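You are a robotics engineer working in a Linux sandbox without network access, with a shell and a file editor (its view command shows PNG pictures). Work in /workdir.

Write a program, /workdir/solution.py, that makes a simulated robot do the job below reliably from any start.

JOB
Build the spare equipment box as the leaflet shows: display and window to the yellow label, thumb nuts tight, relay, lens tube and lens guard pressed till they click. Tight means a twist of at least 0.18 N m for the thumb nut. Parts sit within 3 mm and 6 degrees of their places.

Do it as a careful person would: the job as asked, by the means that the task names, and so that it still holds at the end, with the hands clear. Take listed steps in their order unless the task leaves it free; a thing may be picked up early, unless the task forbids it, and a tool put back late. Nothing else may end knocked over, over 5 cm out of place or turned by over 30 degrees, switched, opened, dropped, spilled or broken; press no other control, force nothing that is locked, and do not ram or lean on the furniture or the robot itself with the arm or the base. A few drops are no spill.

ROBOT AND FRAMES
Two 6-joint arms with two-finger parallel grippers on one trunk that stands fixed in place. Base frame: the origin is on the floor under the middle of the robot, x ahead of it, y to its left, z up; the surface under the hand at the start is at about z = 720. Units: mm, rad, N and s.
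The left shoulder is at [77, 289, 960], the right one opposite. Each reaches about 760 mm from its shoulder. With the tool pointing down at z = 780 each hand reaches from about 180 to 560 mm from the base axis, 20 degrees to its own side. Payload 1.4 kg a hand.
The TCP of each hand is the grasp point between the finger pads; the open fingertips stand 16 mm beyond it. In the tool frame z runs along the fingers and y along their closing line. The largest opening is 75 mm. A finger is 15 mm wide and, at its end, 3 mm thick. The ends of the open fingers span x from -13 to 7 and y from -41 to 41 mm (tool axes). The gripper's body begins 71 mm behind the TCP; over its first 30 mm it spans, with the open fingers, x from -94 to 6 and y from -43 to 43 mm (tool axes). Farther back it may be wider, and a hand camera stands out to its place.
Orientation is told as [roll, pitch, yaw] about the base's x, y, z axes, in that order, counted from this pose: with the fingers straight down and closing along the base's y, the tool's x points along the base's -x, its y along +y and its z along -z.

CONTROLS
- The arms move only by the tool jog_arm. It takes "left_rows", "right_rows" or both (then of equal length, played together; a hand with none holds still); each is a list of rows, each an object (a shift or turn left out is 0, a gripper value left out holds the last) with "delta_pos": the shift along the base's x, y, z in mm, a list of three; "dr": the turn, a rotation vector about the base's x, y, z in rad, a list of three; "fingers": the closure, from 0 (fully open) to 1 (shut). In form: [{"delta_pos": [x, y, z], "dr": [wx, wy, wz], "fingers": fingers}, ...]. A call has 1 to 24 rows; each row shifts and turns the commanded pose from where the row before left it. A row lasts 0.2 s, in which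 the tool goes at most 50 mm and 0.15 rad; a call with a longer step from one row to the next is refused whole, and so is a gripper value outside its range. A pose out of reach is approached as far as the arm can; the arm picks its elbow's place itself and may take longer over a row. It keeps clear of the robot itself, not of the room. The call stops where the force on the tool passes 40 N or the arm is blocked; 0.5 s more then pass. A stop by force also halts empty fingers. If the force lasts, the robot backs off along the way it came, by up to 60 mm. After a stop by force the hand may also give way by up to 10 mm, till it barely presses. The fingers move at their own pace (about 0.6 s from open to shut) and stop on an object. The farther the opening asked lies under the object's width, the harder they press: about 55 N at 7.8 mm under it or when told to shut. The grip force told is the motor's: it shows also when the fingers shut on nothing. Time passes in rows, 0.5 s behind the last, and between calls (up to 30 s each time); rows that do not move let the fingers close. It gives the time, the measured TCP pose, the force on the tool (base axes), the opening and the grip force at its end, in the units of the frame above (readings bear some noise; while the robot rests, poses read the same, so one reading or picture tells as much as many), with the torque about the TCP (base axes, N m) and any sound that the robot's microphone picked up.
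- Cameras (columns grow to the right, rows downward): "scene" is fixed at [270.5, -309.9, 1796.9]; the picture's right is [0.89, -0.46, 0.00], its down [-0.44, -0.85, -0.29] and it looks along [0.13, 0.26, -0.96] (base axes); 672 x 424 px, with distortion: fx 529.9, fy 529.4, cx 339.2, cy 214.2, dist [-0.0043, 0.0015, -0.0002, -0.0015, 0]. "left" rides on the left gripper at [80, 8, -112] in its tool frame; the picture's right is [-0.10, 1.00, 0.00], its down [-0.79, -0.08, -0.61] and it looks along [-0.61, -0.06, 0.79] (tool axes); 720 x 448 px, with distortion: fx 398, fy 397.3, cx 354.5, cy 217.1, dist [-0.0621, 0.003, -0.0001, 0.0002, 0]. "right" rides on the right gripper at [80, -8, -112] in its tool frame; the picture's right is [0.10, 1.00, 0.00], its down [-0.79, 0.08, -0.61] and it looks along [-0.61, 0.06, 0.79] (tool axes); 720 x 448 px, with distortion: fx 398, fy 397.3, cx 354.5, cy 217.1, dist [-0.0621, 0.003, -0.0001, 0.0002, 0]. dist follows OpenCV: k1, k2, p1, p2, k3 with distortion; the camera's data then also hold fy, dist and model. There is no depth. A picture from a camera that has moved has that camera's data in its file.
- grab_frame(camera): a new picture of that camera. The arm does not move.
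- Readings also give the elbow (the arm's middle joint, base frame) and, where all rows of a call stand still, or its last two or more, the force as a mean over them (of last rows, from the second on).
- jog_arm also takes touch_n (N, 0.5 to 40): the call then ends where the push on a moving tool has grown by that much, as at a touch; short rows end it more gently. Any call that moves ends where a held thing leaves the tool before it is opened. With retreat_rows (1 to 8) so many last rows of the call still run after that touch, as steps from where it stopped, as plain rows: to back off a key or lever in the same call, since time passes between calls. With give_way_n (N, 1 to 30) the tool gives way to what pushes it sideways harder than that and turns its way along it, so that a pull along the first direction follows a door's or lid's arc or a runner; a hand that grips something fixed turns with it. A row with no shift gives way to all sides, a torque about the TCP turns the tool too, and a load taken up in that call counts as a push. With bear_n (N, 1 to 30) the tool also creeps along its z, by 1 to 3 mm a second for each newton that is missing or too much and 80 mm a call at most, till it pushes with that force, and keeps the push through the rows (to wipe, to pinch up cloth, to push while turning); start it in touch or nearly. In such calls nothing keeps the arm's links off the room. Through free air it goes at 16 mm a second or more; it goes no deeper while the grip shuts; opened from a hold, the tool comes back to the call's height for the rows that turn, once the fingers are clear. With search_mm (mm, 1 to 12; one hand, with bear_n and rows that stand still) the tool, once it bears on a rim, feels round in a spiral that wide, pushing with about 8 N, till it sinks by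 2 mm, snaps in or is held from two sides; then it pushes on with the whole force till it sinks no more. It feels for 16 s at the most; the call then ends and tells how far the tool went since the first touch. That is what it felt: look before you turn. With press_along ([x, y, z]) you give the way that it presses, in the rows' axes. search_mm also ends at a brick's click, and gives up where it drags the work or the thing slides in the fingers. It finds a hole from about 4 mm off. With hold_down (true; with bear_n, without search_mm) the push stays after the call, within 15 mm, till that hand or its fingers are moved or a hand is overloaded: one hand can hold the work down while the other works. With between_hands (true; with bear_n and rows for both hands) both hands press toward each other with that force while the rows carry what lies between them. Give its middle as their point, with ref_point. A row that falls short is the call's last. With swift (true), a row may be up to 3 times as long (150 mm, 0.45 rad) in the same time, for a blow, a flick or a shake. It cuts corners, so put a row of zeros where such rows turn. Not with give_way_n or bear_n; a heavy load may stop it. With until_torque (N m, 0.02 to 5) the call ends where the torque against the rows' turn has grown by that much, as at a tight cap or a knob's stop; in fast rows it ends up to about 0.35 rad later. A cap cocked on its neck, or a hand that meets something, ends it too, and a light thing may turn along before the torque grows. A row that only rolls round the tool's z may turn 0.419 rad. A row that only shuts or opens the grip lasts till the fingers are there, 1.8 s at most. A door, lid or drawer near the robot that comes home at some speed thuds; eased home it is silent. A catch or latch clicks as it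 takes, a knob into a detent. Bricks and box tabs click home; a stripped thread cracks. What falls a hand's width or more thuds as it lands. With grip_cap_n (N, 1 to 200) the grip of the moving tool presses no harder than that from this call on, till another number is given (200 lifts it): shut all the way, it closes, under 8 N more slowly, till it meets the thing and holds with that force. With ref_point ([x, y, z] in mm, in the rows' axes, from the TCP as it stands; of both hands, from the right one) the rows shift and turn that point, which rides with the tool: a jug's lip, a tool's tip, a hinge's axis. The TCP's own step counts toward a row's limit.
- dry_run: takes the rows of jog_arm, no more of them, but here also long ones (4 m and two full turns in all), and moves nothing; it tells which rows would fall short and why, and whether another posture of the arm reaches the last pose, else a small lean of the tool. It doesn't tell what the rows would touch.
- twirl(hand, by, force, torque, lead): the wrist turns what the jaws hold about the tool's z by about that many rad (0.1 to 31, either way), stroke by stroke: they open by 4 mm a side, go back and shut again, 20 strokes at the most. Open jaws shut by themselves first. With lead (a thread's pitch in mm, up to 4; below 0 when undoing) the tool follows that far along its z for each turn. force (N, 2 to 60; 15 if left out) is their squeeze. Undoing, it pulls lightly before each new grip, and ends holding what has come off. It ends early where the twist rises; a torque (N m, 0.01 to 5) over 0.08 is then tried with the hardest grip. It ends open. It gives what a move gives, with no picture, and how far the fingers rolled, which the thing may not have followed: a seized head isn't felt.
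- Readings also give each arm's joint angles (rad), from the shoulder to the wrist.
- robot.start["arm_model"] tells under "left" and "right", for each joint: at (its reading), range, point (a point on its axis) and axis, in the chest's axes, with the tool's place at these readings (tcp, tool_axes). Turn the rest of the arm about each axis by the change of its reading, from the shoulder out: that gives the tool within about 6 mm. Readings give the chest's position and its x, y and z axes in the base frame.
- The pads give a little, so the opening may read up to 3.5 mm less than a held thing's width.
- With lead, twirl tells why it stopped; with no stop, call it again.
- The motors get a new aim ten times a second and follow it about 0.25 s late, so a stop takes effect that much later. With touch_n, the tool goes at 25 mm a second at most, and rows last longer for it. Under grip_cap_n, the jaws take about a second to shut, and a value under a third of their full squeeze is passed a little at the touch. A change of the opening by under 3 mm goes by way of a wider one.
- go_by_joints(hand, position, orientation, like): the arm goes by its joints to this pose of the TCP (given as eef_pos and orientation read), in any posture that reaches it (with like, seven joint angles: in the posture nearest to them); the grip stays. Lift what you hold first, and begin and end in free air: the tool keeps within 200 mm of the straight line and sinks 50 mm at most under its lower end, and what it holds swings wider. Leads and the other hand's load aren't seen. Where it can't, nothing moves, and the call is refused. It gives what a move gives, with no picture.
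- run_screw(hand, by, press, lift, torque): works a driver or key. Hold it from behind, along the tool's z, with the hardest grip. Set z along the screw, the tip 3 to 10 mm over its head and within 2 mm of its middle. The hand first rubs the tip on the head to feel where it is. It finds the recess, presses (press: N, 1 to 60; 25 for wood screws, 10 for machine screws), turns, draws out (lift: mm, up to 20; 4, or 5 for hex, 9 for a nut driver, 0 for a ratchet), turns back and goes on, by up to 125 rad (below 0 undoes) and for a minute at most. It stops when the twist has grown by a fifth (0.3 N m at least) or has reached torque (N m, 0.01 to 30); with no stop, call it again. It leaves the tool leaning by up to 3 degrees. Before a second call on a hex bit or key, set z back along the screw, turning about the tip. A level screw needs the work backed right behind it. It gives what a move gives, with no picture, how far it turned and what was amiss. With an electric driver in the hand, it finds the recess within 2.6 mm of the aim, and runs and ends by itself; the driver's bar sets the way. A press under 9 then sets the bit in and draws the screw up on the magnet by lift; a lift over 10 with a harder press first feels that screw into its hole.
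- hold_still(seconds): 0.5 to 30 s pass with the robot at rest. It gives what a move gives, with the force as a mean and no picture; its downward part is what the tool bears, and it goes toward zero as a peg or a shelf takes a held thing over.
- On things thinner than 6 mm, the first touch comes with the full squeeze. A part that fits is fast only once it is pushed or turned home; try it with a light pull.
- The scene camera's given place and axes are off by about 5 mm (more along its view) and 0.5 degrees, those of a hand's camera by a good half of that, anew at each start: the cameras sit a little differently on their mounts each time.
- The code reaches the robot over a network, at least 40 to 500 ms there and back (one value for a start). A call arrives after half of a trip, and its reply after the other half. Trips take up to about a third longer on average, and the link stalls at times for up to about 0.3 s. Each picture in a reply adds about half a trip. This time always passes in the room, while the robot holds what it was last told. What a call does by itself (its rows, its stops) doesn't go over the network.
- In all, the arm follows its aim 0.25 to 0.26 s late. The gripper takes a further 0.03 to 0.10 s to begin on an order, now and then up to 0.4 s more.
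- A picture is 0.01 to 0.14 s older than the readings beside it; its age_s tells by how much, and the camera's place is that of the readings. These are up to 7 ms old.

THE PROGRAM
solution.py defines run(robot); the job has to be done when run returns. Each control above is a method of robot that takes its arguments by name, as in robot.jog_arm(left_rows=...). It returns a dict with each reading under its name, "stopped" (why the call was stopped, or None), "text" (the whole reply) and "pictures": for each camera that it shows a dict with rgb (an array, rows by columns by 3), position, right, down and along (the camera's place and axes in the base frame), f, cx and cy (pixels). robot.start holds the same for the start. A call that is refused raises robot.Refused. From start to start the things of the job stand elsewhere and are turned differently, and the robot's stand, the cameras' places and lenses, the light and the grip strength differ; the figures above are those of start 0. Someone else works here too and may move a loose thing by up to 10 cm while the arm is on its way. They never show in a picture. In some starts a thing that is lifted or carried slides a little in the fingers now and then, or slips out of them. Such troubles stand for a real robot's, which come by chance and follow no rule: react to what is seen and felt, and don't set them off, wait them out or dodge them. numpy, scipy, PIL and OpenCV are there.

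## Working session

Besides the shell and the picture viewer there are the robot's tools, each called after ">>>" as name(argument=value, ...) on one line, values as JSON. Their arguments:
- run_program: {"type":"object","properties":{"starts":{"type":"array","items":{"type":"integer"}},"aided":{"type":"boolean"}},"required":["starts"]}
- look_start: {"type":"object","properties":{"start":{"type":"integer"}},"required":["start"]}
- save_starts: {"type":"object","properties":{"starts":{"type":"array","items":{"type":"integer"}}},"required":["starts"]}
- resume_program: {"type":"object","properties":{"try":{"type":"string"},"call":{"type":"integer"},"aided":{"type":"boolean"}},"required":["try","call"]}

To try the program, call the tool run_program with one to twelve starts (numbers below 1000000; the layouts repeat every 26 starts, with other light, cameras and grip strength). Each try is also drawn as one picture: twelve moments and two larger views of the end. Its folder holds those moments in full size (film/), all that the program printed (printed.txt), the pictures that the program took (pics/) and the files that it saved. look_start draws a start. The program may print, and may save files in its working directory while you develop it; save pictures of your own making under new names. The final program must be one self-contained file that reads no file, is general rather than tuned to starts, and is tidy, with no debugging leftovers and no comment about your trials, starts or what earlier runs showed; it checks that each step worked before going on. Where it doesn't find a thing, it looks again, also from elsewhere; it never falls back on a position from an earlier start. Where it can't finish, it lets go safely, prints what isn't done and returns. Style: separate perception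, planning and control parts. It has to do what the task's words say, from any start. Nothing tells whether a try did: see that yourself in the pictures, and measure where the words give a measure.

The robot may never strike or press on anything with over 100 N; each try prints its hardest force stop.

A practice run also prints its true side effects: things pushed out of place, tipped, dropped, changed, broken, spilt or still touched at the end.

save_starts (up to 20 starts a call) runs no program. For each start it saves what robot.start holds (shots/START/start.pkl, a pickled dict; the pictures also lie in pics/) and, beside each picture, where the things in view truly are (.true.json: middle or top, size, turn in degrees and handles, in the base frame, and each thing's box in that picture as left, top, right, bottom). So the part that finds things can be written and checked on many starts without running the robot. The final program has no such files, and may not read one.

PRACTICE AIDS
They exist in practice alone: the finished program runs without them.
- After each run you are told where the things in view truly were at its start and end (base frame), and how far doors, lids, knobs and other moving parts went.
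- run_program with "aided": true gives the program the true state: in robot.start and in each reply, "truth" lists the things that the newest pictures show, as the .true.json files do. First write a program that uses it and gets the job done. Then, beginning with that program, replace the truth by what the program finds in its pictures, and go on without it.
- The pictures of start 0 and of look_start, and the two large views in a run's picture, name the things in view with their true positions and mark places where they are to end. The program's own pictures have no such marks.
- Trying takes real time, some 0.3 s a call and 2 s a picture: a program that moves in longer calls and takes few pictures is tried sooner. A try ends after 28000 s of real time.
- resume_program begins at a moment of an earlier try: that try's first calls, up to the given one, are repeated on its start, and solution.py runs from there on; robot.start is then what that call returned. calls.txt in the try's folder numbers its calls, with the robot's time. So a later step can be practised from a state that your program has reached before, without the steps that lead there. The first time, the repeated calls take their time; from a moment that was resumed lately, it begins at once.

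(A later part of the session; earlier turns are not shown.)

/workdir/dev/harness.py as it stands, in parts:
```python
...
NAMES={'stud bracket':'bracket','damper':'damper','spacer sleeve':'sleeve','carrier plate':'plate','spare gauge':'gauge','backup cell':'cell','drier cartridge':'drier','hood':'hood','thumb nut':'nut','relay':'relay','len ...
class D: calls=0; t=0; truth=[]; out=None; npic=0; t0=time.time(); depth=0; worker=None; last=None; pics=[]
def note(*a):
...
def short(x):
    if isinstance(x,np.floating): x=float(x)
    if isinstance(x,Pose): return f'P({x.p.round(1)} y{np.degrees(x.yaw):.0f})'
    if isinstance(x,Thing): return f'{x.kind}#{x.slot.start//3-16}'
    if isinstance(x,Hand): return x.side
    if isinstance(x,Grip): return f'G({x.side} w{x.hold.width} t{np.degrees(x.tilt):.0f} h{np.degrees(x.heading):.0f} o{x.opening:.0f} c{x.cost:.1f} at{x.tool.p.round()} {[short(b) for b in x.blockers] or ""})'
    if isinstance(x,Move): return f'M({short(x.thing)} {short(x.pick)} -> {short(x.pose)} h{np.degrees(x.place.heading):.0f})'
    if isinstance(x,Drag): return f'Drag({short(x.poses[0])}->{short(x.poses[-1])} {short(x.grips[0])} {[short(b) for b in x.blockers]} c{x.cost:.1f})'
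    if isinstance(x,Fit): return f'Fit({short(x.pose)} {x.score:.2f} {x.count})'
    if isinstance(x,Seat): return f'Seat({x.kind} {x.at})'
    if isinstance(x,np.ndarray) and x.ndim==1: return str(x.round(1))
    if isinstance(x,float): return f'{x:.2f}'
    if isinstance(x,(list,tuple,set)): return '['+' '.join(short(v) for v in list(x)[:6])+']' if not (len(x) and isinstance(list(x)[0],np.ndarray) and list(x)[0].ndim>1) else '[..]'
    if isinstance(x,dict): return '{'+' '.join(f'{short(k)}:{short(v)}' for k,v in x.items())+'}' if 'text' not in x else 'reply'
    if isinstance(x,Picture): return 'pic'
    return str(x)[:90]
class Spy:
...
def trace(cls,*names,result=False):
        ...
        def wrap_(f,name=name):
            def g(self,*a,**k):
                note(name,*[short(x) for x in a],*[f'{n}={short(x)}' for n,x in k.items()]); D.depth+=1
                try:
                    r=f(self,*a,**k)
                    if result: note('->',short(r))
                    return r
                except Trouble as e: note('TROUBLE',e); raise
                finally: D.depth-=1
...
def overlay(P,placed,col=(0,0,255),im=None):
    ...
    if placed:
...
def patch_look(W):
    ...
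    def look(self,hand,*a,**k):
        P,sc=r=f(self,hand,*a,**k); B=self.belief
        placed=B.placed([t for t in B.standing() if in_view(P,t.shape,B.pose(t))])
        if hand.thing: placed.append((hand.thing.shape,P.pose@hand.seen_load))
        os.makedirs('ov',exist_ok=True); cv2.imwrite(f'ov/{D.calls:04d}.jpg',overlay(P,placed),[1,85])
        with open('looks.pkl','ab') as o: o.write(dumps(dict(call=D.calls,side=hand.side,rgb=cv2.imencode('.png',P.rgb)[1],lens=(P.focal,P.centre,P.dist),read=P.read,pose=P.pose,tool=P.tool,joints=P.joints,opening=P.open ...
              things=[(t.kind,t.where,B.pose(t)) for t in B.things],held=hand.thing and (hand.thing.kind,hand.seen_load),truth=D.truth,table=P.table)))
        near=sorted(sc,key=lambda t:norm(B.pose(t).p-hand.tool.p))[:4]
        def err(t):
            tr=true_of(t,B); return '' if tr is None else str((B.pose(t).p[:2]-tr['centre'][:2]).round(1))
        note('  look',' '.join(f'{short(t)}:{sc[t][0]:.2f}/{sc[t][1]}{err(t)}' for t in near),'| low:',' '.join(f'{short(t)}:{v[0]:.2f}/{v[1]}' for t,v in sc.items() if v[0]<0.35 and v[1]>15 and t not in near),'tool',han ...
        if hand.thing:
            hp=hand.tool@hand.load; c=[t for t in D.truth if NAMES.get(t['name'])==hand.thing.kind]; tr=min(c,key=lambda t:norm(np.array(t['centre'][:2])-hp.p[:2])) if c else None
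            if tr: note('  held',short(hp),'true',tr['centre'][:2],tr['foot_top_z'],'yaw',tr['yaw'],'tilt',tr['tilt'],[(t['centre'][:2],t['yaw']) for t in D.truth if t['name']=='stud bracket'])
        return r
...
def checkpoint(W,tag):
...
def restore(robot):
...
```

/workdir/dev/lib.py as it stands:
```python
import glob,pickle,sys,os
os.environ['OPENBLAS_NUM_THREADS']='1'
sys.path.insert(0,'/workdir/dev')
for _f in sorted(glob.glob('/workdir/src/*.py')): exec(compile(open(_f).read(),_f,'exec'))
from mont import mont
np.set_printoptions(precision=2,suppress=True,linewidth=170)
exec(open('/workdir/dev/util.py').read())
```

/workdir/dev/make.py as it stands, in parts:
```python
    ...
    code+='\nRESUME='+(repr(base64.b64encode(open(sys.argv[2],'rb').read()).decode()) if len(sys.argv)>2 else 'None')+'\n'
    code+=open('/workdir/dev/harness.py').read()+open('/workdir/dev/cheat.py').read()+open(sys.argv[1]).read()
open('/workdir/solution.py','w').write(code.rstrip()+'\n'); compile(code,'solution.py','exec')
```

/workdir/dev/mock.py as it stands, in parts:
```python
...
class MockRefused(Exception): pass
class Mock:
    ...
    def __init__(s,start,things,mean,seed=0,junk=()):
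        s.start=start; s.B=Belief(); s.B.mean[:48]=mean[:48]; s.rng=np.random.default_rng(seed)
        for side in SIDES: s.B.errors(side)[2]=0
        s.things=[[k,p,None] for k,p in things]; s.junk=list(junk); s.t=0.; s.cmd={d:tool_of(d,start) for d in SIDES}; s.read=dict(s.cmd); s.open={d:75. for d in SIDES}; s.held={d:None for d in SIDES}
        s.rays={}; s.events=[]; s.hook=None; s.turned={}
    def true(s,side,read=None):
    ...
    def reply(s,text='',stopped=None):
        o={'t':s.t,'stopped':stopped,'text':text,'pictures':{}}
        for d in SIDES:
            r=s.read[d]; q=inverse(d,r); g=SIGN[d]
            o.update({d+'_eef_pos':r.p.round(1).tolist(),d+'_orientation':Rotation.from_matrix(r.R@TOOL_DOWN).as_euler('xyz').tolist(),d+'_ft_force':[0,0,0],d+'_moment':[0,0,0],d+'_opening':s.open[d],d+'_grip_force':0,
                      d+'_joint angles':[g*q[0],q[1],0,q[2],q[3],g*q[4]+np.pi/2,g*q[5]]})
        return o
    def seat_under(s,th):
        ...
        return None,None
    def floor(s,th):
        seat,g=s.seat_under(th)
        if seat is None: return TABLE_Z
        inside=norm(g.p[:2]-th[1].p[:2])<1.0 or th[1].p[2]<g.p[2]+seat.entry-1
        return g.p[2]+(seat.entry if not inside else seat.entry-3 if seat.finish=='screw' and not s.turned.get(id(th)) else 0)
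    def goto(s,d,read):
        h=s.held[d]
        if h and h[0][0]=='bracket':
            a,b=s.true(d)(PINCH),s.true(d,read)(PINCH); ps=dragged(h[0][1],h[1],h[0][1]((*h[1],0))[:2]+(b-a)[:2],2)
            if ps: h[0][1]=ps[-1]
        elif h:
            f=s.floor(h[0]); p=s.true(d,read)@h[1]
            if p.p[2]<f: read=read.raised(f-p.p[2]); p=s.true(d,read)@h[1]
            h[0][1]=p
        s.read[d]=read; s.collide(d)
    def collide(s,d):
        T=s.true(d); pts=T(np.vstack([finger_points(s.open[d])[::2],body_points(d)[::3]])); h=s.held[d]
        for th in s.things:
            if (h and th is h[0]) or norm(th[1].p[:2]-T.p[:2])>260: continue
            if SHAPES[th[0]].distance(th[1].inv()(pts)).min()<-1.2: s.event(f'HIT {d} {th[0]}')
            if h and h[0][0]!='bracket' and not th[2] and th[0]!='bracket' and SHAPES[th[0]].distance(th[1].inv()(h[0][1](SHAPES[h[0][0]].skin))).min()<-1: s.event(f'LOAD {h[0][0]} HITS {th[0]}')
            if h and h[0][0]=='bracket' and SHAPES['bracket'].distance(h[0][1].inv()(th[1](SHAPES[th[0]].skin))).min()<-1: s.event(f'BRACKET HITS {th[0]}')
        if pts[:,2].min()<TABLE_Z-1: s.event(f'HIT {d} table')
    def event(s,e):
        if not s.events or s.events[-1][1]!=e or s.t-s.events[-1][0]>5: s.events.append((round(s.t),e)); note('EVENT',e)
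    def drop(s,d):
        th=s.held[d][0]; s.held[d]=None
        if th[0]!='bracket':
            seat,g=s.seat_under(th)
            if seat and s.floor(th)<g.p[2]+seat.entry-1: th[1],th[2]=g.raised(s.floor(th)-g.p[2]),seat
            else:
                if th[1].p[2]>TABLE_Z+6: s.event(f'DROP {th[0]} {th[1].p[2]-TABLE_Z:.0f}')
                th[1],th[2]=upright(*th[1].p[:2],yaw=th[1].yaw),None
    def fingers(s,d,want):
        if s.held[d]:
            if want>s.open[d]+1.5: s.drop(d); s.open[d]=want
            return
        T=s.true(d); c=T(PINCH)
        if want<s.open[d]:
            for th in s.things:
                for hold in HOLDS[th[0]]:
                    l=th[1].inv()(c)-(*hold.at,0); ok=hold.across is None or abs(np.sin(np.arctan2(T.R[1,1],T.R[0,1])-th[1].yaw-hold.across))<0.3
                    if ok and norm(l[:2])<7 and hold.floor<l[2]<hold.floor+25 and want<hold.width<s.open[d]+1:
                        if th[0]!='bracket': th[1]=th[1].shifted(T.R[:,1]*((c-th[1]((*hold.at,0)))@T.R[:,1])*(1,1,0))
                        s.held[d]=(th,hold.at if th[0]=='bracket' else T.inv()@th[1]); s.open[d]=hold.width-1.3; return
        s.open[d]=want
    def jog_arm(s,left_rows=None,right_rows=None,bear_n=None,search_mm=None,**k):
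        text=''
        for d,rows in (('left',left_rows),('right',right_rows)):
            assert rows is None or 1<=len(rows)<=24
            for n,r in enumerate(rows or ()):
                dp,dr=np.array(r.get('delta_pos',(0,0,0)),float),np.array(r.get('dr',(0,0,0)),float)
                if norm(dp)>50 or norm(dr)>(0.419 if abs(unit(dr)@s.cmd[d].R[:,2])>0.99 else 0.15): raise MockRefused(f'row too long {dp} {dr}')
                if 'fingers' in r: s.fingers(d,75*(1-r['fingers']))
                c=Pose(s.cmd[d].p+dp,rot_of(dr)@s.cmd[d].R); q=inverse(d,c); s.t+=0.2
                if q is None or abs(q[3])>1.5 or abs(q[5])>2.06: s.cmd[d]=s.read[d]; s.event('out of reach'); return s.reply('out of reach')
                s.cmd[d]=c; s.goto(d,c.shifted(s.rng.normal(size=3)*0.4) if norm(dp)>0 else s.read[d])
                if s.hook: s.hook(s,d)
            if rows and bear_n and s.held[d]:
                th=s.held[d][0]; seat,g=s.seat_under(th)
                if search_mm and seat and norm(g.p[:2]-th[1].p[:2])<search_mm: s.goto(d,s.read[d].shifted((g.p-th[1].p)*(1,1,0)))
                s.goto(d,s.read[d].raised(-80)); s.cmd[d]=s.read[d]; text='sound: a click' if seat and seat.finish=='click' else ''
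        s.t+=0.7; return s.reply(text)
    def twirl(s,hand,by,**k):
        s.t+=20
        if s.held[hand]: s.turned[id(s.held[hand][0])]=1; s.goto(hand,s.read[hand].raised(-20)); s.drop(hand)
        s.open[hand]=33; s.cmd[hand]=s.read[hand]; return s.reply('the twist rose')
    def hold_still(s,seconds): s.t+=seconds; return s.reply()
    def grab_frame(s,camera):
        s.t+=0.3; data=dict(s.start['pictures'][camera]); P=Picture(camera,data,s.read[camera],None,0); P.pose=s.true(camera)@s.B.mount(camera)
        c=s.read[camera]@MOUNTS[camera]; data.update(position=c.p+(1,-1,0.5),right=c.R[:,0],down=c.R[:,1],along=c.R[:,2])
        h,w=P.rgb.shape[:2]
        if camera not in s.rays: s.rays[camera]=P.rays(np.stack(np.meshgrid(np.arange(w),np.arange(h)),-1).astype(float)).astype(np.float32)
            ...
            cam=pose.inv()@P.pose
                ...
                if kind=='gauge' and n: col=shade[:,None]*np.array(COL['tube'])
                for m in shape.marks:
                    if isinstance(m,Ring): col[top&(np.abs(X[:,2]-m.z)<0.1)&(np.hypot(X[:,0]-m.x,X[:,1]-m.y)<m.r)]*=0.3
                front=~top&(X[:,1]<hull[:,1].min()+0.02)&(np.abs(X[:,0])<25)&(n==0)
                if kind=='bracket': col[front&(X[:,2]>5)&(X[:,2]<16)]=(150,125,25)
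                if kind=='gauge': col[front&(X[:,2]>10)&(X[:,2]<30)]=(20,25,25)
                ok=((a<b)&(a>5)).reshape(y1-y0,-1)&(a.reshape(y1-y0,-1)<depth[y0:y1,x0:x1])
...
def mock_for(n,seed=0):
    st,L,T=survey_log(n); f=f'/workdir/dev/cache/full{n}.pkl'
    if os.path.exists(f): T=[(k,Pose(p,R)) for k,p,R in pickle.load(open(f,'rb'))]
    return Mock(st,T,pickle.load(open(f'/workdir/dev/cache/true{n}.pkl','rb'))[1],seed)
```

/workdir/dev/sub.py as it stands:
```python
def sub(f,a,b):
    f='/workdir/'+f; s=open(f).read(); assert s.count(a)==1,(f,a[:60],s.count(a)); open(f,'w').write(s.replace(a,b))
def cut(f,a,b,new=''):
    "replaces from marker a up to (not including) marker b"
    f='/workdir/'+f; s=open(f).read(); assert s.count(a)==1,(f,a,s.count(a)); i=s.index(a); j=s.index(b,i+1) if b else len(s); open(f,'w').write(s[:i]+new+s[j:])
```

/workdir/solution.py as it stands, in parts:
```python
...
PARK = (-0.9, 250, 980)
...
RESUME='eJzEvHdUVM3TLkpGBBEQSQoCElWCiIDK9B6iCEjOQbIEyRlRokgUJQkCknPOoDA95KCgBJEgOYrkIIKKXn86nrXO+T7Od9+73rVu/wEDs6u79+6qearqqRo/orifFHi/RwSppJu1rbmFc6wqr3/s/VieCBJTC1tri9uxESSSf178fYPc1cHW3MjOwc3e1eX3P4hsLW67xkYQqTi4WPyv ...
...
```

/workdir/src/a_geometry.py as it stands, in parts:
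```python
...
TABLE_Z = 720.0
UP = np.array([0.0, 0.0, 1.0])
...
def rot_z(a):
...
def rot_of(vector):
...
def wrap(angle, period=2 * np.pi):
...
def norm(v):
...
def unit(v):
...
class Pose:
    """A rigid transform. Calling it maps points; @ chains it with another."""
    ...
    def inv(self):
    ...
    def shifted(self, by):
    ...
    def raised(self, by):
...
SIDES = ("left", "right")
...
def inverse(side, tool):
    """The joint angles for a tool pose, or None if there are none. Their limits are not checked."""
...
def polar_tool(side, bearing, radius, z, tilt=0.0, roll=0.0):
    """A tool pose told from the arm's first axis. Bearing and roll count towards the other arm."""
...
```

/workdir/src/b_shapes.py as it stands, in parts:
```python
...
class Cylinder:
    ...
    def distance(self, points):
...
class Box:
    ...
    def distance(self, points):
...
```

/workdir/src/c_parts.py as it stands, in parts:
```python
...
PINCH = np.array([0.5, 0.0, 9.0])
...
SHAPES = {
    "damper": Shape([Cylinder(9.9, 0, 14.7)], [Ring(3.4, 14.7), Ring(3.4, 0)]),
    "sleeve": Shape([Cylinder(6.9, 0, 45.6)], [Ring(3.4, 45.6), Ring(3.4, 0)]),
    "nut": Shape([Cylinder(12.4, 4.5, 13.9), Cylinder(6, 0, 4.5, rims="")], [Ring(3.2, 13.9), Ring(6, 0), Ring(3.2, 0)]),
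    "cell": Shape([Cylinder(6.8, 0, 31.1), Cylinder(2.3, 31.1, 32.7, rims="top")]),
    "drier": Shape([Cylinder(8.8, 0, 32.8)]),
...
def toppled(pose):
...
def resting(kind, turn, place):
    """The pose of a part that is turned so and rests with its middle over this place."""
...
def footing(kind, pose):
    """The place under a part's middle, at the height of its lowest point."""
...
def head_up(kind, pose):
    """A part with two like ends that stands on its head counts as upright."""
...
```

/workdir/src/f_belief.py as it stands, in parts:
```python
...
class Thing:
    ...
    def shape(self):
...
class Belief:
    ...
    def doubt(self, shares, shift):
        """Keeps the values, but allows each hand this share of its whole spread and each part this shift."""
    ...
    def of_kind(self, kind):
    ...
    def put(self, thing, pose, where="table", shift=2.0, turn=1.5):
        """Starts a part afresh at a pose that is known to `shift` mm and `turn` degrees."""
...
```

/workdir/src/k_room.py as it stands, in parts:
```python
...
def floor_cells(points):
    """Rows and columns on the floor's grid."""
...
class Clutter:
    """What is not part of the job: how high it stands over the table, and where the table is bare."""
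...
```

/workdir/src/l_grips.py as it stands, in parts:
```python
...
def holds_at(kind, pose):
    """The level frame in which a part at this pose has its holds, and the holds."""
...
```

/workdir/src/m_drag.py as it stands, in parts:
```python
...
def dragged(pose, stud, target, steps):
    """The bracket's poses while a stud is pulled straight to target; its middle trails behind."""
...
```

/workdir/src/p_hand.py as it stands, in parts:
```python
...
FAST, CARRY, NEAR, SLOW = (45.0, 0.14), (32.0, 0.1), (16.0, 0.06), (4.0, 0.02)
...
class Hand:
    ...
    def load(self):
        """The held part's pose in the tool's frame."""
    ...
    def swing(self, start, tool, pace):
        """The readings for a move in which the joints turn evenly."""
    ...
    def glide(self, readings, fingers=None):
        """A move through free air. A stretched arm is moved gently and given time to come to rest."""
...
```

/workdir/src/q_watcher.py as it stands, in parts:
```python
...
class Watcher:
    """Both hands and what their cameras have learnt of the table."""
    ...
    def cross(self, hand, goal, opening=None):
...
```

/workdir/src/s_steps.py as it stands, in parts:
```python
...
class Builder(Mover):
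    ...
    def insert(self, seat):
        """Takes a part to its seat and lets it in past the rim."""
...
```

```bash
cd /workdir; cp -r src /tmp/src_bak2; cat > /tmp/ed.py <<'EOF'
import sys; sys.path.insert(0,'/workdir/dev')
from sub import *
cut('dev/mock.py','    def floor(s,th):','    def collide(s,d):','''    def floor(s,th):
        seat,g=s.seat_under(th) if not toppled(th[1]) else (None,None)
        if seat is None: return TABLE_Z+th[1].p[2]-footing(th[0],th[1])[2]
        inside=norm(g.p[:2]-th[1].p[:2])<1.0 or th[1].p[2]<g.p[2]+seat.entry-1
        if not inside: return g.p[2]+seat.entry
        if seat.finish=='screw': return g.p[2]+max(6-s.turned.get(id(th),0)/6.283,0)
        return g.p[2]+(3 if seat.finish=='click' and not s.turned.get(id(th)) else 0)
    def goto(s,d,read):
        h=s.held[d]
        if h and h[0][0]=='bracket':
            a,b=s.true(d)(PINCH),s.true(d,read)(PINCH); ps=dragged(h[0][1],h[1],h[0][1]((*h[1],0))[:2]+(b-a)[:2],2)
            if ps: h[0][1]=ps[-1]
        elif h:
            f=s.floor(h[0]); p=s.true(d,read)@h[1]; seat,g=s.seat_under(h[0]); s.torque[d]=0
            if seat and seat.finish=='screw' and h[0][1].p[2]<g.p[2]+6.6:
                s.turned[id(h[0])]=t=min(s.turned.get(id(h[0]),0)-wrap(p.yaw-h[0][1].yaw),6*6.283+0.6); s.torque[d]=0.06+0.85*max(t-6*6.283,0)
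                if t>1: read=read.shifted((*(g.p-p.p)[:2],f-p.p[2])); p=s.true(d,read)@h[1]
            if p.p[2]<f: read=read.raised(f-p.p[2]); p=s.true(d,read)@h[1]
            h[0][1]=p
        s.read[d]=read; s.collide(d)
''')
cut('dev/mock.py','    def drop(s,d):','    def hold_still','''    def drop(s,d):
        th=s.held[d][0]; s.held[d]=None
        if th[0]!='bracket':
            seat,g=s.seat_under(th) if not toppled(th[1]) else (None,None)
            if seat and s.floor(th)<g.p[2]+seat.entry-1: th[1],th[2]=g.raised(s.floor(th)-g.p[2]),seat
            else:
                foot=footing(th[0],th[1])
                if foot[2]>TABLE_Z+6: s.event(f'DROP {th[0]} {foot[2]-TABLE_Z:.0f}')
                R=th[1].R; k=np.abs(R[2]).argmax(); up=np.eye(3)[k]*np.sign(R[2,k])
                if k<2 and th[0] not in('relay','gauge'): up=unit(R[2]*(1,1,0))
                R=rot_of(unit(np.cross(R@up,UP))*np.arccos(np.clip((R@up)[2],-1,1)))@R
                th[1],th[2]=head_up(th[0],resting(th[0],R,np.array([*foot[:2],TABLE_Z]))),None
    def slip(s,d,lie=None,away=30):
        th=s.held[d][0]; s.held[d]=None; s.open[d]=0; s.event(f'SLIP {th[0]} {lie is not None}')
        others=[(SHAPES[t[0]],t[1]) for t in s.things if t is not th]
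        for n in range(200):
            p=resting(th[0],rot_z(s.rng.uniform(0,6.3))@(np.eye(3) if lie is None else lie),np.array([*(th[1].p[:2]+s.rng.normal(size=2)*(away+n)),TABLE_Z]))
            if all(sh.distance(q.inv()(p(SHAPES[th[0]].skin))).min()>1 for sh,q in others) and (s.clutter is None or s.clutter.bare[floor_cells(p(SHAPES[th[0]].corners))].all()): break
        th[1],th[2]=p,None
    def fingers(s,d,want):
        if s.held[d]:
            if want>s.open[d]+1.5: s.drop(d); s.open[d]=want
            return
        T=s.true(d); c=T(PINCH)
        if want<s.open[d]:
            for th in s.things:
                frame,holds=holds_at(th[0],th[1])
                for hold in holds:
                    l=frame.inv()(c)-(*hold.at,0); ok=hold.across is None or abs(np.sin(np.arctan2(T.R[1,1],T.R[0,1])-frame.yaw-hold.across))<0.3
                    if ok and norm(l[:2])<9 and hold.floor<l[2]<hold.floor+25 and want<hold.width<s.open[d]+1:
                        if th[0]!='bracket': th[1]=th[1].shifted(T.R[:,1]*((c-frame((*hold.at,0)))@T.R[:,1])*(1,1,0))
                        s.held[d]=(th,hold.at if th[0]=='bracket' else T.inv()@th[1]); s.open[d]=hold.width-1.3; return
        s.open[d]=want
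    def jog_arm(s,left_rows=None,right_rows=None,bear_n=None,until_torque=None,**k):
        text=''
        for d,rows in (('left',left_rows),('right',right_rows)):
            assert rows is None or 1<=len(rows)<=24
            for n,r in enumerate(rows or ()):
                dp,dr=np.array(r.get('delta_pos',(0,0,0)),float),np.array(r.get('dr',(0,0,0)),float)
                if norm(dp)>50 or norm(dr)>0.15: raise MockRefused(f'row too long {dp} {dr}')
            for n,r in enumerate(rows or ()):
                dp,dr=np.array(r.get('delta_pos',(0,0,0)),float),np.array(r.get('dr',(0,0,0)),float)
                if 'fingers' in r: s.fingers(d,75*(1-r['fingers']))
                c=Pose(s.cmd[d].p+dp,rot_of(dr)@s.cmd[d].R); q=inverse(d,c); s.t+=0.2
                if q is None or abs(q[3])>1.5 or abs(q[5])>2.06: s.cmd[d]=s.read[d]; s.event('out of reach'); return s.reply('out of reach')
                s.cmd[d]=c; s.goto(d,c.shifted(s.rng.normal(size=3)*0.4) if norm(dp)>0 else s.read[d])
                if s.hook and s.hook(s,d): s.cmd[d]=s.read[d]; return s.reply('heard: thud','the held thing left the tool')
                if until_torque and s.torque[d]>until_torque-0.05: s.cmd[d]=s.read[d]; return s.reply('','the torque grew')
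            if rows and bear_n and s.held[d]:
                th=s.held[d][0]; seat,g=s.seat_under(th)
                if seat and seat.finish=='click' and th[1].p[2]<g.p[2]+seat.entry-1 and not s.turned.get(id(th)): s.turned[id(th)]=1; text='heard: snap'
                s.goto(d,s.read[d].raised(-30)); s.cmd[d]=s.read[d]
        s.t+=0.7; return s.reply(text)
''')
sub('dev/mock.py',"s.hook=None; s.turned={}","s.hook=None; s.turned={}; s.torque=dict.fromkeys(SIDES,0); s.clutter=None")
sub('dev/mock.py',"d+'_moment':[0,0,0]","d+'_moment':[0,0,s.torque[d]]")
sub('dev/mock.py',"        if kind=='gauge': col[front&(X[:,2]>10)&(X[:,2]<30)]=(20,25,25)","        if kind=='gauge': f=~top&(X[:,1]<hull[:,1].min()+0.02)&(n==0); col[f&(np.abs(X[:,0])<31)&(np.abs(X[:,2]-20)<10)]=(20,25,25); col[f&(np.abs(X[:,0]+5)<23.5)&(np.abs(X[:,2]-20)<8)]=(110,125,105)")
sub('dev/mock.py',"for m in shape.marks:\n","for m in shape.marks:\n                    if isinstance(m,Ring) and m.z==0: col[(X[:,2]<0.05)&(np.hypot(X[:,0]-m.x,X[:,1]-m.y)<m.r)]*=0.5; continue\n")
sub('dev/mock.py',"    return Mock(st,T,pickle.load(open(f'/workdir/dev/cache/true{n}.pkl','rb'))[1],seed)",
"""    M=Mock(st,T,pickle.load(open(f'/workdir/dev/cache/true{n}.pkl','rb'))[1],seed)
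    M.maps=pickle.loads(zlib.decompress(open(f'/workdir/dev/cache/clutter{n}.z','rb').read())); M.clutter=Clutter(*M.maps)
    return M""")
sub('dev/harness.py',"    if isinstance(x,Pose): return f'P({x.p.round(1)} y{np.degrees(x.yaw):.0f})'","    if isinstance(x,Pose): return f'P({x.p.round(1)} y{np.degrees(x.yaw):.0f}'+(f' LEAN{np.degrees(x.lean):.0f})' if 0.1<x.lean<2.2 else ')')")
sub('dev/harness.py',"        os.makedirs('ov',exist_ok=True); cv2.imwrite(f'ov/{D.calls:04d}.jpg',overlay(P,placed),[1,85])\n        with open","        if D.save: os.makedirs('ov',exist_ok=True); cv2.imwrite(f'ov/{D.calls:04d}.jpg',overlay(P,placed),[1,85])\n        if D.save:\n          with open")
sub('dev/harness.py',"class D: calls=0;","class D: save=True; calls=0;")
sub('dev/harness.py',"except Trouble as e: note('TROUBLE',e); raise","except Exception as e:\n                    if not getattr(e,'told',0): e.told=1; note('TROUBLE',e); D.troubles.append(f'{D.calls}:{e}')\n                    raise")
sub('dev/harness.py',"class D: save=True;","class D: troubles=[]; save=True;")
EOF
python /tmp/ed.py
cat > dev/cheat.py <<'EOF'
def trace_all():
    trace(Watcher,'survey','park','seek','search_table','adopt','face'); trace(Mover,'pick','put_down','clear_away','pull','set_aside','draw_bracket')
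    trace(Builder,'fit','enter','push_home','screw','retake'); trace(Builder,'bring','sink','tighten',result=True); patch_look(Watcher)
def quick_survey(W):
    "mock only: takes the hands' errors and the places from the mock"
    M=W.hands['left'].robot.robot; B=W.belief
    for h in W.hands.values(): h.glide(h.swing(h.command,polar_tool(h.side,*PARK),FAST),0); h.parked=True
    B.mean[:48]=M.B.mean[:48]; B.doubt(dict.fromkeys(SIDES,0.1),1.0)
    for k,p,_ in M.things: B.put([t for t in B.of_kind(k) if t.where=='lost'][0],p,shift=1,turn=1)
    W.clutter=Clutter(*M.maps); W.table_colours=dict.fromkeys(SIDES,np.array([98,128,108.]))
EOF
cat > dev/f.py <<'EOF'
trace_all()
def with_ck(name,tag):
    f=getattr(Builder,name)
    def g(self,*a):
        r=f(self,*a)
        if D.save: self.refusal,keep=None,self.refusal; self.stage=name; checkpoint(self,tag(*a)); self.refusal=keep
        return r
    setattr(Builder,name,g)
with_ck('survey',lambda:'survey'); with_ck('draw_bracket',lambda:'drawn'); with_ck('fit',lambda s:s.kind)
_run=run
def run(robot):
    global Builder
    robot=Spy(robot); cls=Builder
    try:
        if RESUME:
            W=restore(robot); W.refusal=robot.Refused; W.survey=lambda:None
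            if W.stage=='fit': W.draw_bracket=lambda:None; W.todo.pop(0)
            Builder=lambda r:W
        _run(robot)
    except Exception: note(traceback.format_exc()); print('CRASH',traceback.format_exc()[-300:])
    finally: Builder=cls
    print(f'calls {D.calls} pics {D.npic} cpu {time.process_time():.0f} troubles',D.troubles[:12])
EOF
cat > dev/m.py <<'EOF'
# m.py experiment [-s(urvey for real)] [-p(ictures)] start... : runs the experiment on the mock; logs in /tmp/mock/N
exec(open('/workdir/dev/lib.py').read()); RESUME=None; HOOK=None
for f in ('harness','cheat','mock'): exec(compile(open(f'/workdir/dev/{f}.py').read(),f,'exec'))
if '-s' not in sys.argv: Watcher.survey=quick_survey
D.save='-p' in sys.argv
exec(compile(open(sys.argv[1]).read(),sys.argv[1],'exec'))
import shutil
for n in [int(a) for a in sys.argv[2:] if a[0]!='-']:
    shutil.rmtree(f'/tmp/mock/{n}',ignore_errors=True); os.makedirs(f'/tmp/mock/{n}'); os.chdir(f'/tmp/mock/{n}'); D.out=None; D.calls=D.npic=D.depth=0; D.troubles=[]; t0=time.process_time()
    M=mock_for(26+n%26,n); M.hook=HOOK; run(M)
    print(n,'built',sum(bool(t[2]) for t in M.things),'t',round(M.t),'cpu',round(time.process_time()-t0),M.events[:8],flush=True)
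EOF
timeout 550 python dev/m.py dev/f.py 28; tail -30 /tmp/mock/28/log.txt | cut -c1-220
```

```text
Stopped: the nut does not get tight. Not fitted: guard.
calls 3184 pics 390 cpu 284 troubles ['1141:the nut does not get tight', '1481:the nut does not get tight', '1821:the nut does not get tight', '2161:the nut does not get tight', '2501:the nut does not get tight', '2841:the nut does not get tight', '3181:the nut does not get tight']
28 built 19 t 3561 cpu 283 [(313, 'HIT left bracket')]
[3164 3537s]     ~ jog_a r 1 [0.2 0.4 0.4]  at [372.6, -5.0, 834.2] F [0, 0, 0] M [0, 0, 0.5700000000000012] op 35.0  
[3165 3538s]     ~ jog_a r 2 [0. 0. 0.]  at [372.3, -4.6, 834.2] F [0, 0, 0] M [0, 0, 0.5700000000000012] op 23.7  
[3165 3538s]   tighten right nut#19
[3166 3539s]      ~ jog_a r 3 [ 0.1 -0.2  0.1]  at [372.4, -4.8, 834.3] F [0, 0, 0] M [0, 0, 0.5700000000000012] op 23.7  
[3167 3540s]      ~ jog_a r 1 [-0.2  0.3 -0.1]  at [372.2, -4.5, 834.2] F [0, 0, 0] M [0, 0, 0.46800470893642143] op 23.7  
[3167 3540s]    -> False
[3168 3540s]     ~ jog_a r 12 [ 0.3 -2.7  2.7] {'until_torque': np.float64(0.25)} at [372.4, -4.9, 834.3] F [0, 0, 0] M [0, 0, 0.5700000000000012] op 23.7 the torque grew 
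[3169 3541s]     ~ jog_a r 2 [0. 0. 0.]  at [372.4, -4.9, 834.3] F [0, 0, 0] M [0, 0, 0.5700000000000012] op 35.0  
[3170 3542s]     ~ jog_a r 1 [-0.2  0.2  0.2]  at [372.4, -4.0, 834.5] F [0, 0, 0] M [0, 0, 0.5700000000000012] op 35.0  
[3171 3543s]     ~ jog_a r 2 [0. 0. 0.]  at [372.7, -4.3, 834.5] F [0, 0, 0] M [0, 0, 0.5700000000000012] op 23.7  
[3171 3543s]   tighten right nut#19
[3172 3544s]      ~ jog_a r 3 [ 0.1 -0.2  0.1]  at [372.8, -4.5, 834.6] F [0, 0, 0] M [0, 0, 0.5700000000000012] op 23.7  
[3173 3545s]      ~ jog_a r 1 [-0.2  0.3 -0.1]  at [372.6, -4.1, 834.5] F [0, 0, 0] M [0, 0, 0.46800025469936046] op 23.7  
[3173 3545s]    -> False
[3174 3546s]     ~ jog_a r 12 [ 0.3 -2.7  2.7] {'until_torque': np.float64(0.25)} at [372.8, -4.5, 834.6] F [0, 0, 0] M [0, 0, 0.5700000000000012] op 23.7 the torque grew 
[3175 3547s]     ~ jog_a r 2 [0. 0. 0.]  at [372.8, -4.5, 834.6] F [0, 0, 0] M [0, 0, 0.5700000000000012] op 35.0  
[3176 3548s]     ~ jog_a r 1 [-0.6 -0.2 -0.1]  at [373.0, -4.7, 834.2] F [0, 0, 0] M [0, 0, 0.5700000000000012] op 35.0  
[3177 3548s]     look nut#19:0.95/83[-0.  0.] nut#18:0.95/77[ 0.  -0.1] tube#10:0.90/63[ 0.1 -0. ] hood#15:0.95/122[ 0. -0.] | low:  tool [377.8 -19.8 829.2]
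[3178 3549s]     ~ jog_a r 2 [0. 0. 0.]  at [372.7, -4.3, 834.2] F [0, 0, 0] M [0, 0, 0.5700000000000012] op 23.7  
[3178 3549s]   tighten right nut#19
[3179 3550s]      ~ jog_a r 3 [ 0.1 -0.2  0.1]  at [372.8, -4.5, 834.3] F [0, 0, 0] M [0, 0, 0.5700000000000012] op 23.7  
[3180 3551s]      ~ jog_a r 1 [-0.2  0.3 -0.1]  at [372.6, -4.2, 834.2] F [0, 0, 0] M [0, 0, 0.4680088561251614] op 23.7  
[3180 3551s]    -> False
[3181 3552s]     ~ jog_a r 2 [0. 0. 0.]  at [372.6, -4.2, 834.2] F [0, 0, 0] M [0, 0, 0.4680088561251614] op 35.0  
[3181 3552s]   TROUBLE the nut does not get tight
[3182 3554s]   ~ jog_a r 4 [ 0.4  0.  42.9]  at [372.5, -5.0, 876.6] F [0, 0, 0] M [0, 0, 0.4680088561251614] op 35.0  
[3182 3554s] park left
[3182 3554s] park right
[3183 3559s]    ~ jog_a r 24 [-148.  -505.5  104.8]  at [224.6, -510.0, 982.6] F [0, 0, 0] M [0, 0, 0.4680088561251614] op 35.0  
[3184 3561s]    ~ jog_a r 3 [-17.7  -4.4  -0.1]  at [207.5, -514.4, 982.5] F [0, 0, 0] M [0, 0, 0.4680088561251614] op 35.0  
```

```bash
cd /workdir; ls runs | tail -5; ls runs/029*; grep -h "NUT\|TROUBLE" runs/029*/log.txt | cut -c1-170 | head -120; grep -B12 -A3 "EVENT" /tmp/mock/28/log.txt | cut -c1-200
```

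```text
025_start28
026_start28
027_start28
028_start28
029_start28
calls.txt
ck
film
film.png
log.txt
looks.pkl
ov
pics
printed.txt
solution.py
[584 1147s] NUT own0 0.25 [318.0, -68.0, 822.0] [815.0, 830.0] 109.0 0 tool [318.  -67.  835.8] j6 85.0 M 0.05 []
[602 1212s] NUT own4 2.28 [318.0, -68.0, 820.0] [813.0, 828.0] 108.0 0 tool [318.  -67.4 833.8] j6 84.9 M 0.09 []
[620 1280s] NUT own8 4.31 [318.0, -68.0, 818.0] [811.0, 826.0] 109.0 0 tool [318.5 -67.3 832.2] j6 84.5 M 0.05 []
[630 1315s] NUT own10 5.33 [318.0, -68.0, 817.0] [810.0, 825.0] 109.0 0 tool [318.2 -67.  831.1] j6 84.3 M 0.09 []
[635 1332s] NUT own11 5.84 [318.0, -68.0, 817.0] [809.0, 824.0] -71.0 0 tool [318.1 -67.3 830.3] j6 85.0 M 0.06 []
[640 1348s] NUT own12 6.13 [318.0, -68.0, 816.0] [809.0, 824.0] -176.0 0 tool [318.  -67.5 829.9] j6 14.7 M 0.01 ['stopped in row 15 (right hand): the torque grew by the 
[644 1355s] NUT probe [318.0, -68.0, 816.0] [809.0, 824.0] -175.0 0 tool [318.8 -66.4 829.8] j6 0.7 M -0.06 []
[646 1357s] NUT probe 3 [318.0, -68.0, 816.0] [809.0, 824.0] -176.0 0 tool [319.6 -67.  829.6] j6 1.3 M 0.15 []
[648 1359s] NUT probe 6 [318.0, -68.0, 816.0] [809.0, 824.0] -179.0 0 tool [319.5 -67.  829.5] j6 3.8 M 0.18 []
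[650 1362s] NUT probe 9 [318.0, -68.0, 816.0] [809.0, 824.0] 179.0 0 tool [319.8 -67.1 829.3] j6 6.2 M 0.23 []
[652 1364s] NUT probe 11 [318.0, -68.0, 816.0] [809.0, 824.0] 176.0 0 tool [319.8 -67.4 829.5] j6 8.5 M 0.25 []
[654 1366s] NUT probe 14 [318.0, -68.0, 816.0] [809.0, 824.0] 173.0 0 tool [319.7 -67.4 829.5] j6 11.3 M 0.22 []
[656 1368s] NUT probe 17 [318.0, -68.0, 816.0] [809.0, 824.0] 171.0 0 tool [319.5 -67.7 829.6] j6 13.3 M 0.28 []
[658 1370s] NUT probe 20 [318.0, -68.0, 816.0] [809.0, 824.0] 168.0 0 tool [320.  -67.7 829.9] j6 16.0 M 0.27 []
[660 1372s] NUT probe 23 [318.0, -68.0, 816.0] [809.0, 824.0] 167.0 0 tool [319.9 -67.7 829.7] j6 18.2 M 0.34 []
[662 1374s] NUT probe 26 [318.0, -68.0, 816.0] [809.0, 824.0] 166.0 0 tool [319.7 -67.8 829.7] j6 21.1 M 0.3 []
[664 1376s] NUT probe 29 [318.0, -68.0, 816.0] [809.0, 824.0] 165.0 0 tool [319.6 -68.  829.3] j6 23.8 M 0.27 []
[666 1378s] NUT probe 32 [318.0, -68.0, 816.0] [809.0, 824.0] 165.0 0 tool [319.5 -67.6 829.6] j6 26.8 M 0.22 []
[668 1380s] NUT probe 34 [318.0, -68.0, 816.0] [809.0, 824.0] 165.0 0 tool [320.  -67.6 829.7] j6 29.5 M 0.12 []
[670 1382s] NUT probe 37 [318.0, -68.0, 816.0] [809.0, 824.0] 165.0 0 tool [319.9 -67.6 829.5] j6 31.8 M 0.21 []
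[672 1384s] NUT probe 40 [318.0, -68.0, 816.0] [809.0, 824.0] 164.0 0 tool [320.4 -67.6 829.5] j6 33.1 M 0.36 []
[674 1386s] NUT probe 43 [318.0, -68.0, 816.0] [809.0, 824.0] 161.0 0 tool [320.2 -67.9 829.8] j6 35.6 M 0.55 []
[676 1388s] NUT probe 46 [318.0, -68.0, 816.0] [809.0, 824.0] 158.0 0 tool [320.2 -68.1 829.8] j6 38.2 M 0.39 []
[678 1391s] NUT probe 49 [318.0, -68.0, 816.0] [809.0, 824.0] 156.0 0 tool [320.1 -68.3 829.6] j6 40.7 M 0.43 []
[681 1394s] NUT open [318.0, -68.0, 816.0] [809.0, 824.0] 158.0 0 tool [320.1 -67.5 830. ] j6 36.1 M 0.02 []
[705 1436s] NUT own0 0.25 [242.0, 20.0, 822.0] [815.0, 830.0] -72.0 0 tool [243.1  20.3 835. ] j6 85.4 M 0.06 []
[723 1494s] NUT own4 2.28 [242.0, 20.0, 820.0] [813.0, 828.0] -83.0 0 tool [242.   20.8 830.9] j6 85.3 M 0.08 []
[741 1553s] NUT own8 4.31 [241.0, 20.0, 818.0] [811.0, 826.0] -98.0 0 tool [242.1  20.6 829.3] j6 85.5 M 0.05 []
[751 1583s] NUT own10 5.33 [241.0, 19.0, 817.0] [810.0, 825.0] -98.0 0 tool [242.3  20.7 828.1] j6 85.3 M 0.08 []
[756 1598s] NUT own11 5.84 [241.0, 20.0, 817.0] [809.0, 824.0] 82.0 0 tool [242.2  20.4 827.5] j6 85.4 M 0.09 []
[761 1612s] NUT own12 6.10 [241.0, 20.0, 816.0] [809.0, 824.0] -8.0 0 tool [241.3  19.3 826.3] j6 2.6 M -0.1 ['stopped in row 13 (right hand): the torque grew by the amou
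[765 1619s] NUT probe [241.0, 19.0, 816.0] [809.0, 824.0] -8.0 0 tool [241.2  20.8 829.8] j6 0.9 M -0.02 []
[767 1621s] NUT probe 3 [241.0, 19.0, 816.0] [809.0, 824.0] -8.0 0 tool [242.9  19.9 829.9] j6 1.7 M 0.14 []
[769 1623s] NUT probe 6 [241.0, 19.0, 816.0] [809.0, 824.0] -10.0 0 tool [242.7  19.7 830. ] j6 3.8 M 0.23 []
[771 1625s] NUT probe 9 [241.0, 20.0, 816.0] [809.0, 824.0] -12.0 0 tool [242.7  19.8 829.8] j6 6.2 M 0.33 []
[773 1627s] NUT probe 11 [241.0, 20.0, 816.0] [809.0, 824.0] -15.0 0 tool [242.8  19.9 830. ] j6 8.7 M 0.34 []
[775 1629s] NUT probe 14 [241.0, 20.0, 816.0] [809.0, 824.0] -17.0 0 tool [243.   19.7 830.1] j6 11.1 M 0.37 []
[777 1631s] NUT probe 17 [241.0, 20.0, 816.0] [809.0, 824.0] -20.0 0 tool [243.   20.  830.1] j6 13.4 M 0.39 []
[779 1633s] NUT probe 20 [241.0, 20.0, 816.0] [809.0, 824.0] -22.0 0 tool [243.1  19.8 830.1] j6 15.8 M 0.41 []
[781 1635s] NUT probe 23 [241.0, 20.0, 816.0] [809.0, 824.0] -24.0 0 tool [243.   19.9 830.1] j6 18.0 M 0.46 []
[784 1638s] NUT open [241.0, 20.0, 816.0] [809.0, 824.0] -24.0 0 tool [243.   20.2 829.9] j6 13.6 M -0.05 []
[203 299s]  park right
[204 304s]    ~ jog_a l 21 [-134.3 -290.1  105. ]  at [235.5, -6.1, 866.6] F [0, 0, 0] M [0, 0, 0] op 18.7  
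[205 304s]    look damper#4:0.98/2[-0. -0.] bracket#0:0.89/272[-0. -0.] damper#3:0.79/53[-0. -0.] damper#1:0.75/48[-0.1  0. ] | low:  tool [236.  -21.2 863.6]
[205 304s]    held P([235.5 -20.3 843.5] y-58) true [235.5, -20.2] [np.float64(843.6), np.float64(858.3)] yaw -58.5 tilt 0 [([306.1, -20.2], np.float64(-145.4))]
[205 304s]  enter left Seat(damper (58.0, -40.0, 20.0))
[206 307s]     ~ jog_a l 9 [ -0.   -0.1 -18.7]  at [235.5, -6.4, 848.2] F [0, 0, 0] M [0, 0, 0] op 18.7  
[207 307s]     look damper#4:0.54/19[-0. -0.] bracket#0:0.90/257[-0. -0.] damper#3:0.81/57[-0.1 -0. ] damper#1:0.77/51[-0.1  0. ] | low:  tool [236.  -21.3 845.2]
[207 307s]     held P([235.5 -20.4 825. ] y-58) true [235.6, -20.4] [np.float64(825.1), np.float64(839.8)] yaw -58.5 tilt 0 [([306.1, -20.2], np.float64(-145.4))]
[208 310s]     ~ jog_a l 12 [  0.    0.1 -11.1]  at [235.1, -6.5, 837.1] F [0, 0, 0] M [0, 0, 0] op 18.7  
[209 311s]     look damper#4:0.73/22[-0.  0.] bracket#0:0.91/249[-0.  0.] damper#3:0.80/60[-0. -0.] damper#1:0.78/51[-0.1  0.1] | low:  tool [235.7 -21.3 834.1]
[209 311s]     held P([235.2 -20.4 814. ] y-58) true [235.2, -20.4] [np.float64(814.0), np.float64(828.7)] yaw -58.5 tilt 0 [([306.1, -20.2], np.float64(-145.4))]
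[209 311s]   sink left Seat(damper (58.0, -40.0, 20.0))
[209 311s]    EVENT HIT left bracket
[210 314s]      ~ jog_a l 12 [ -0.4  -0.4 -67.9] {'touch_n': np.int64(15)} at [234.9, -7.1, 769.6] F [0, 0, 0] M [0, 0, 0] op 18.7  
[211 315s]      ~ jog_a l 4 [ -0.1  -0.1 -10. ]  at [235.2, -6.8, 763.1] F [0, 0, 0] M [0, 0, 0] op 18.7  
[212 316s]      look bracket#0:0.93/118[-0.  0.] damper#4:0.80/35[-0.  0.] damper#3:0.86/62[-0. -0.] damper#1:0.81/61[-0.1  0.1] | low:  tool [236.3 -21.2 760.1]
```

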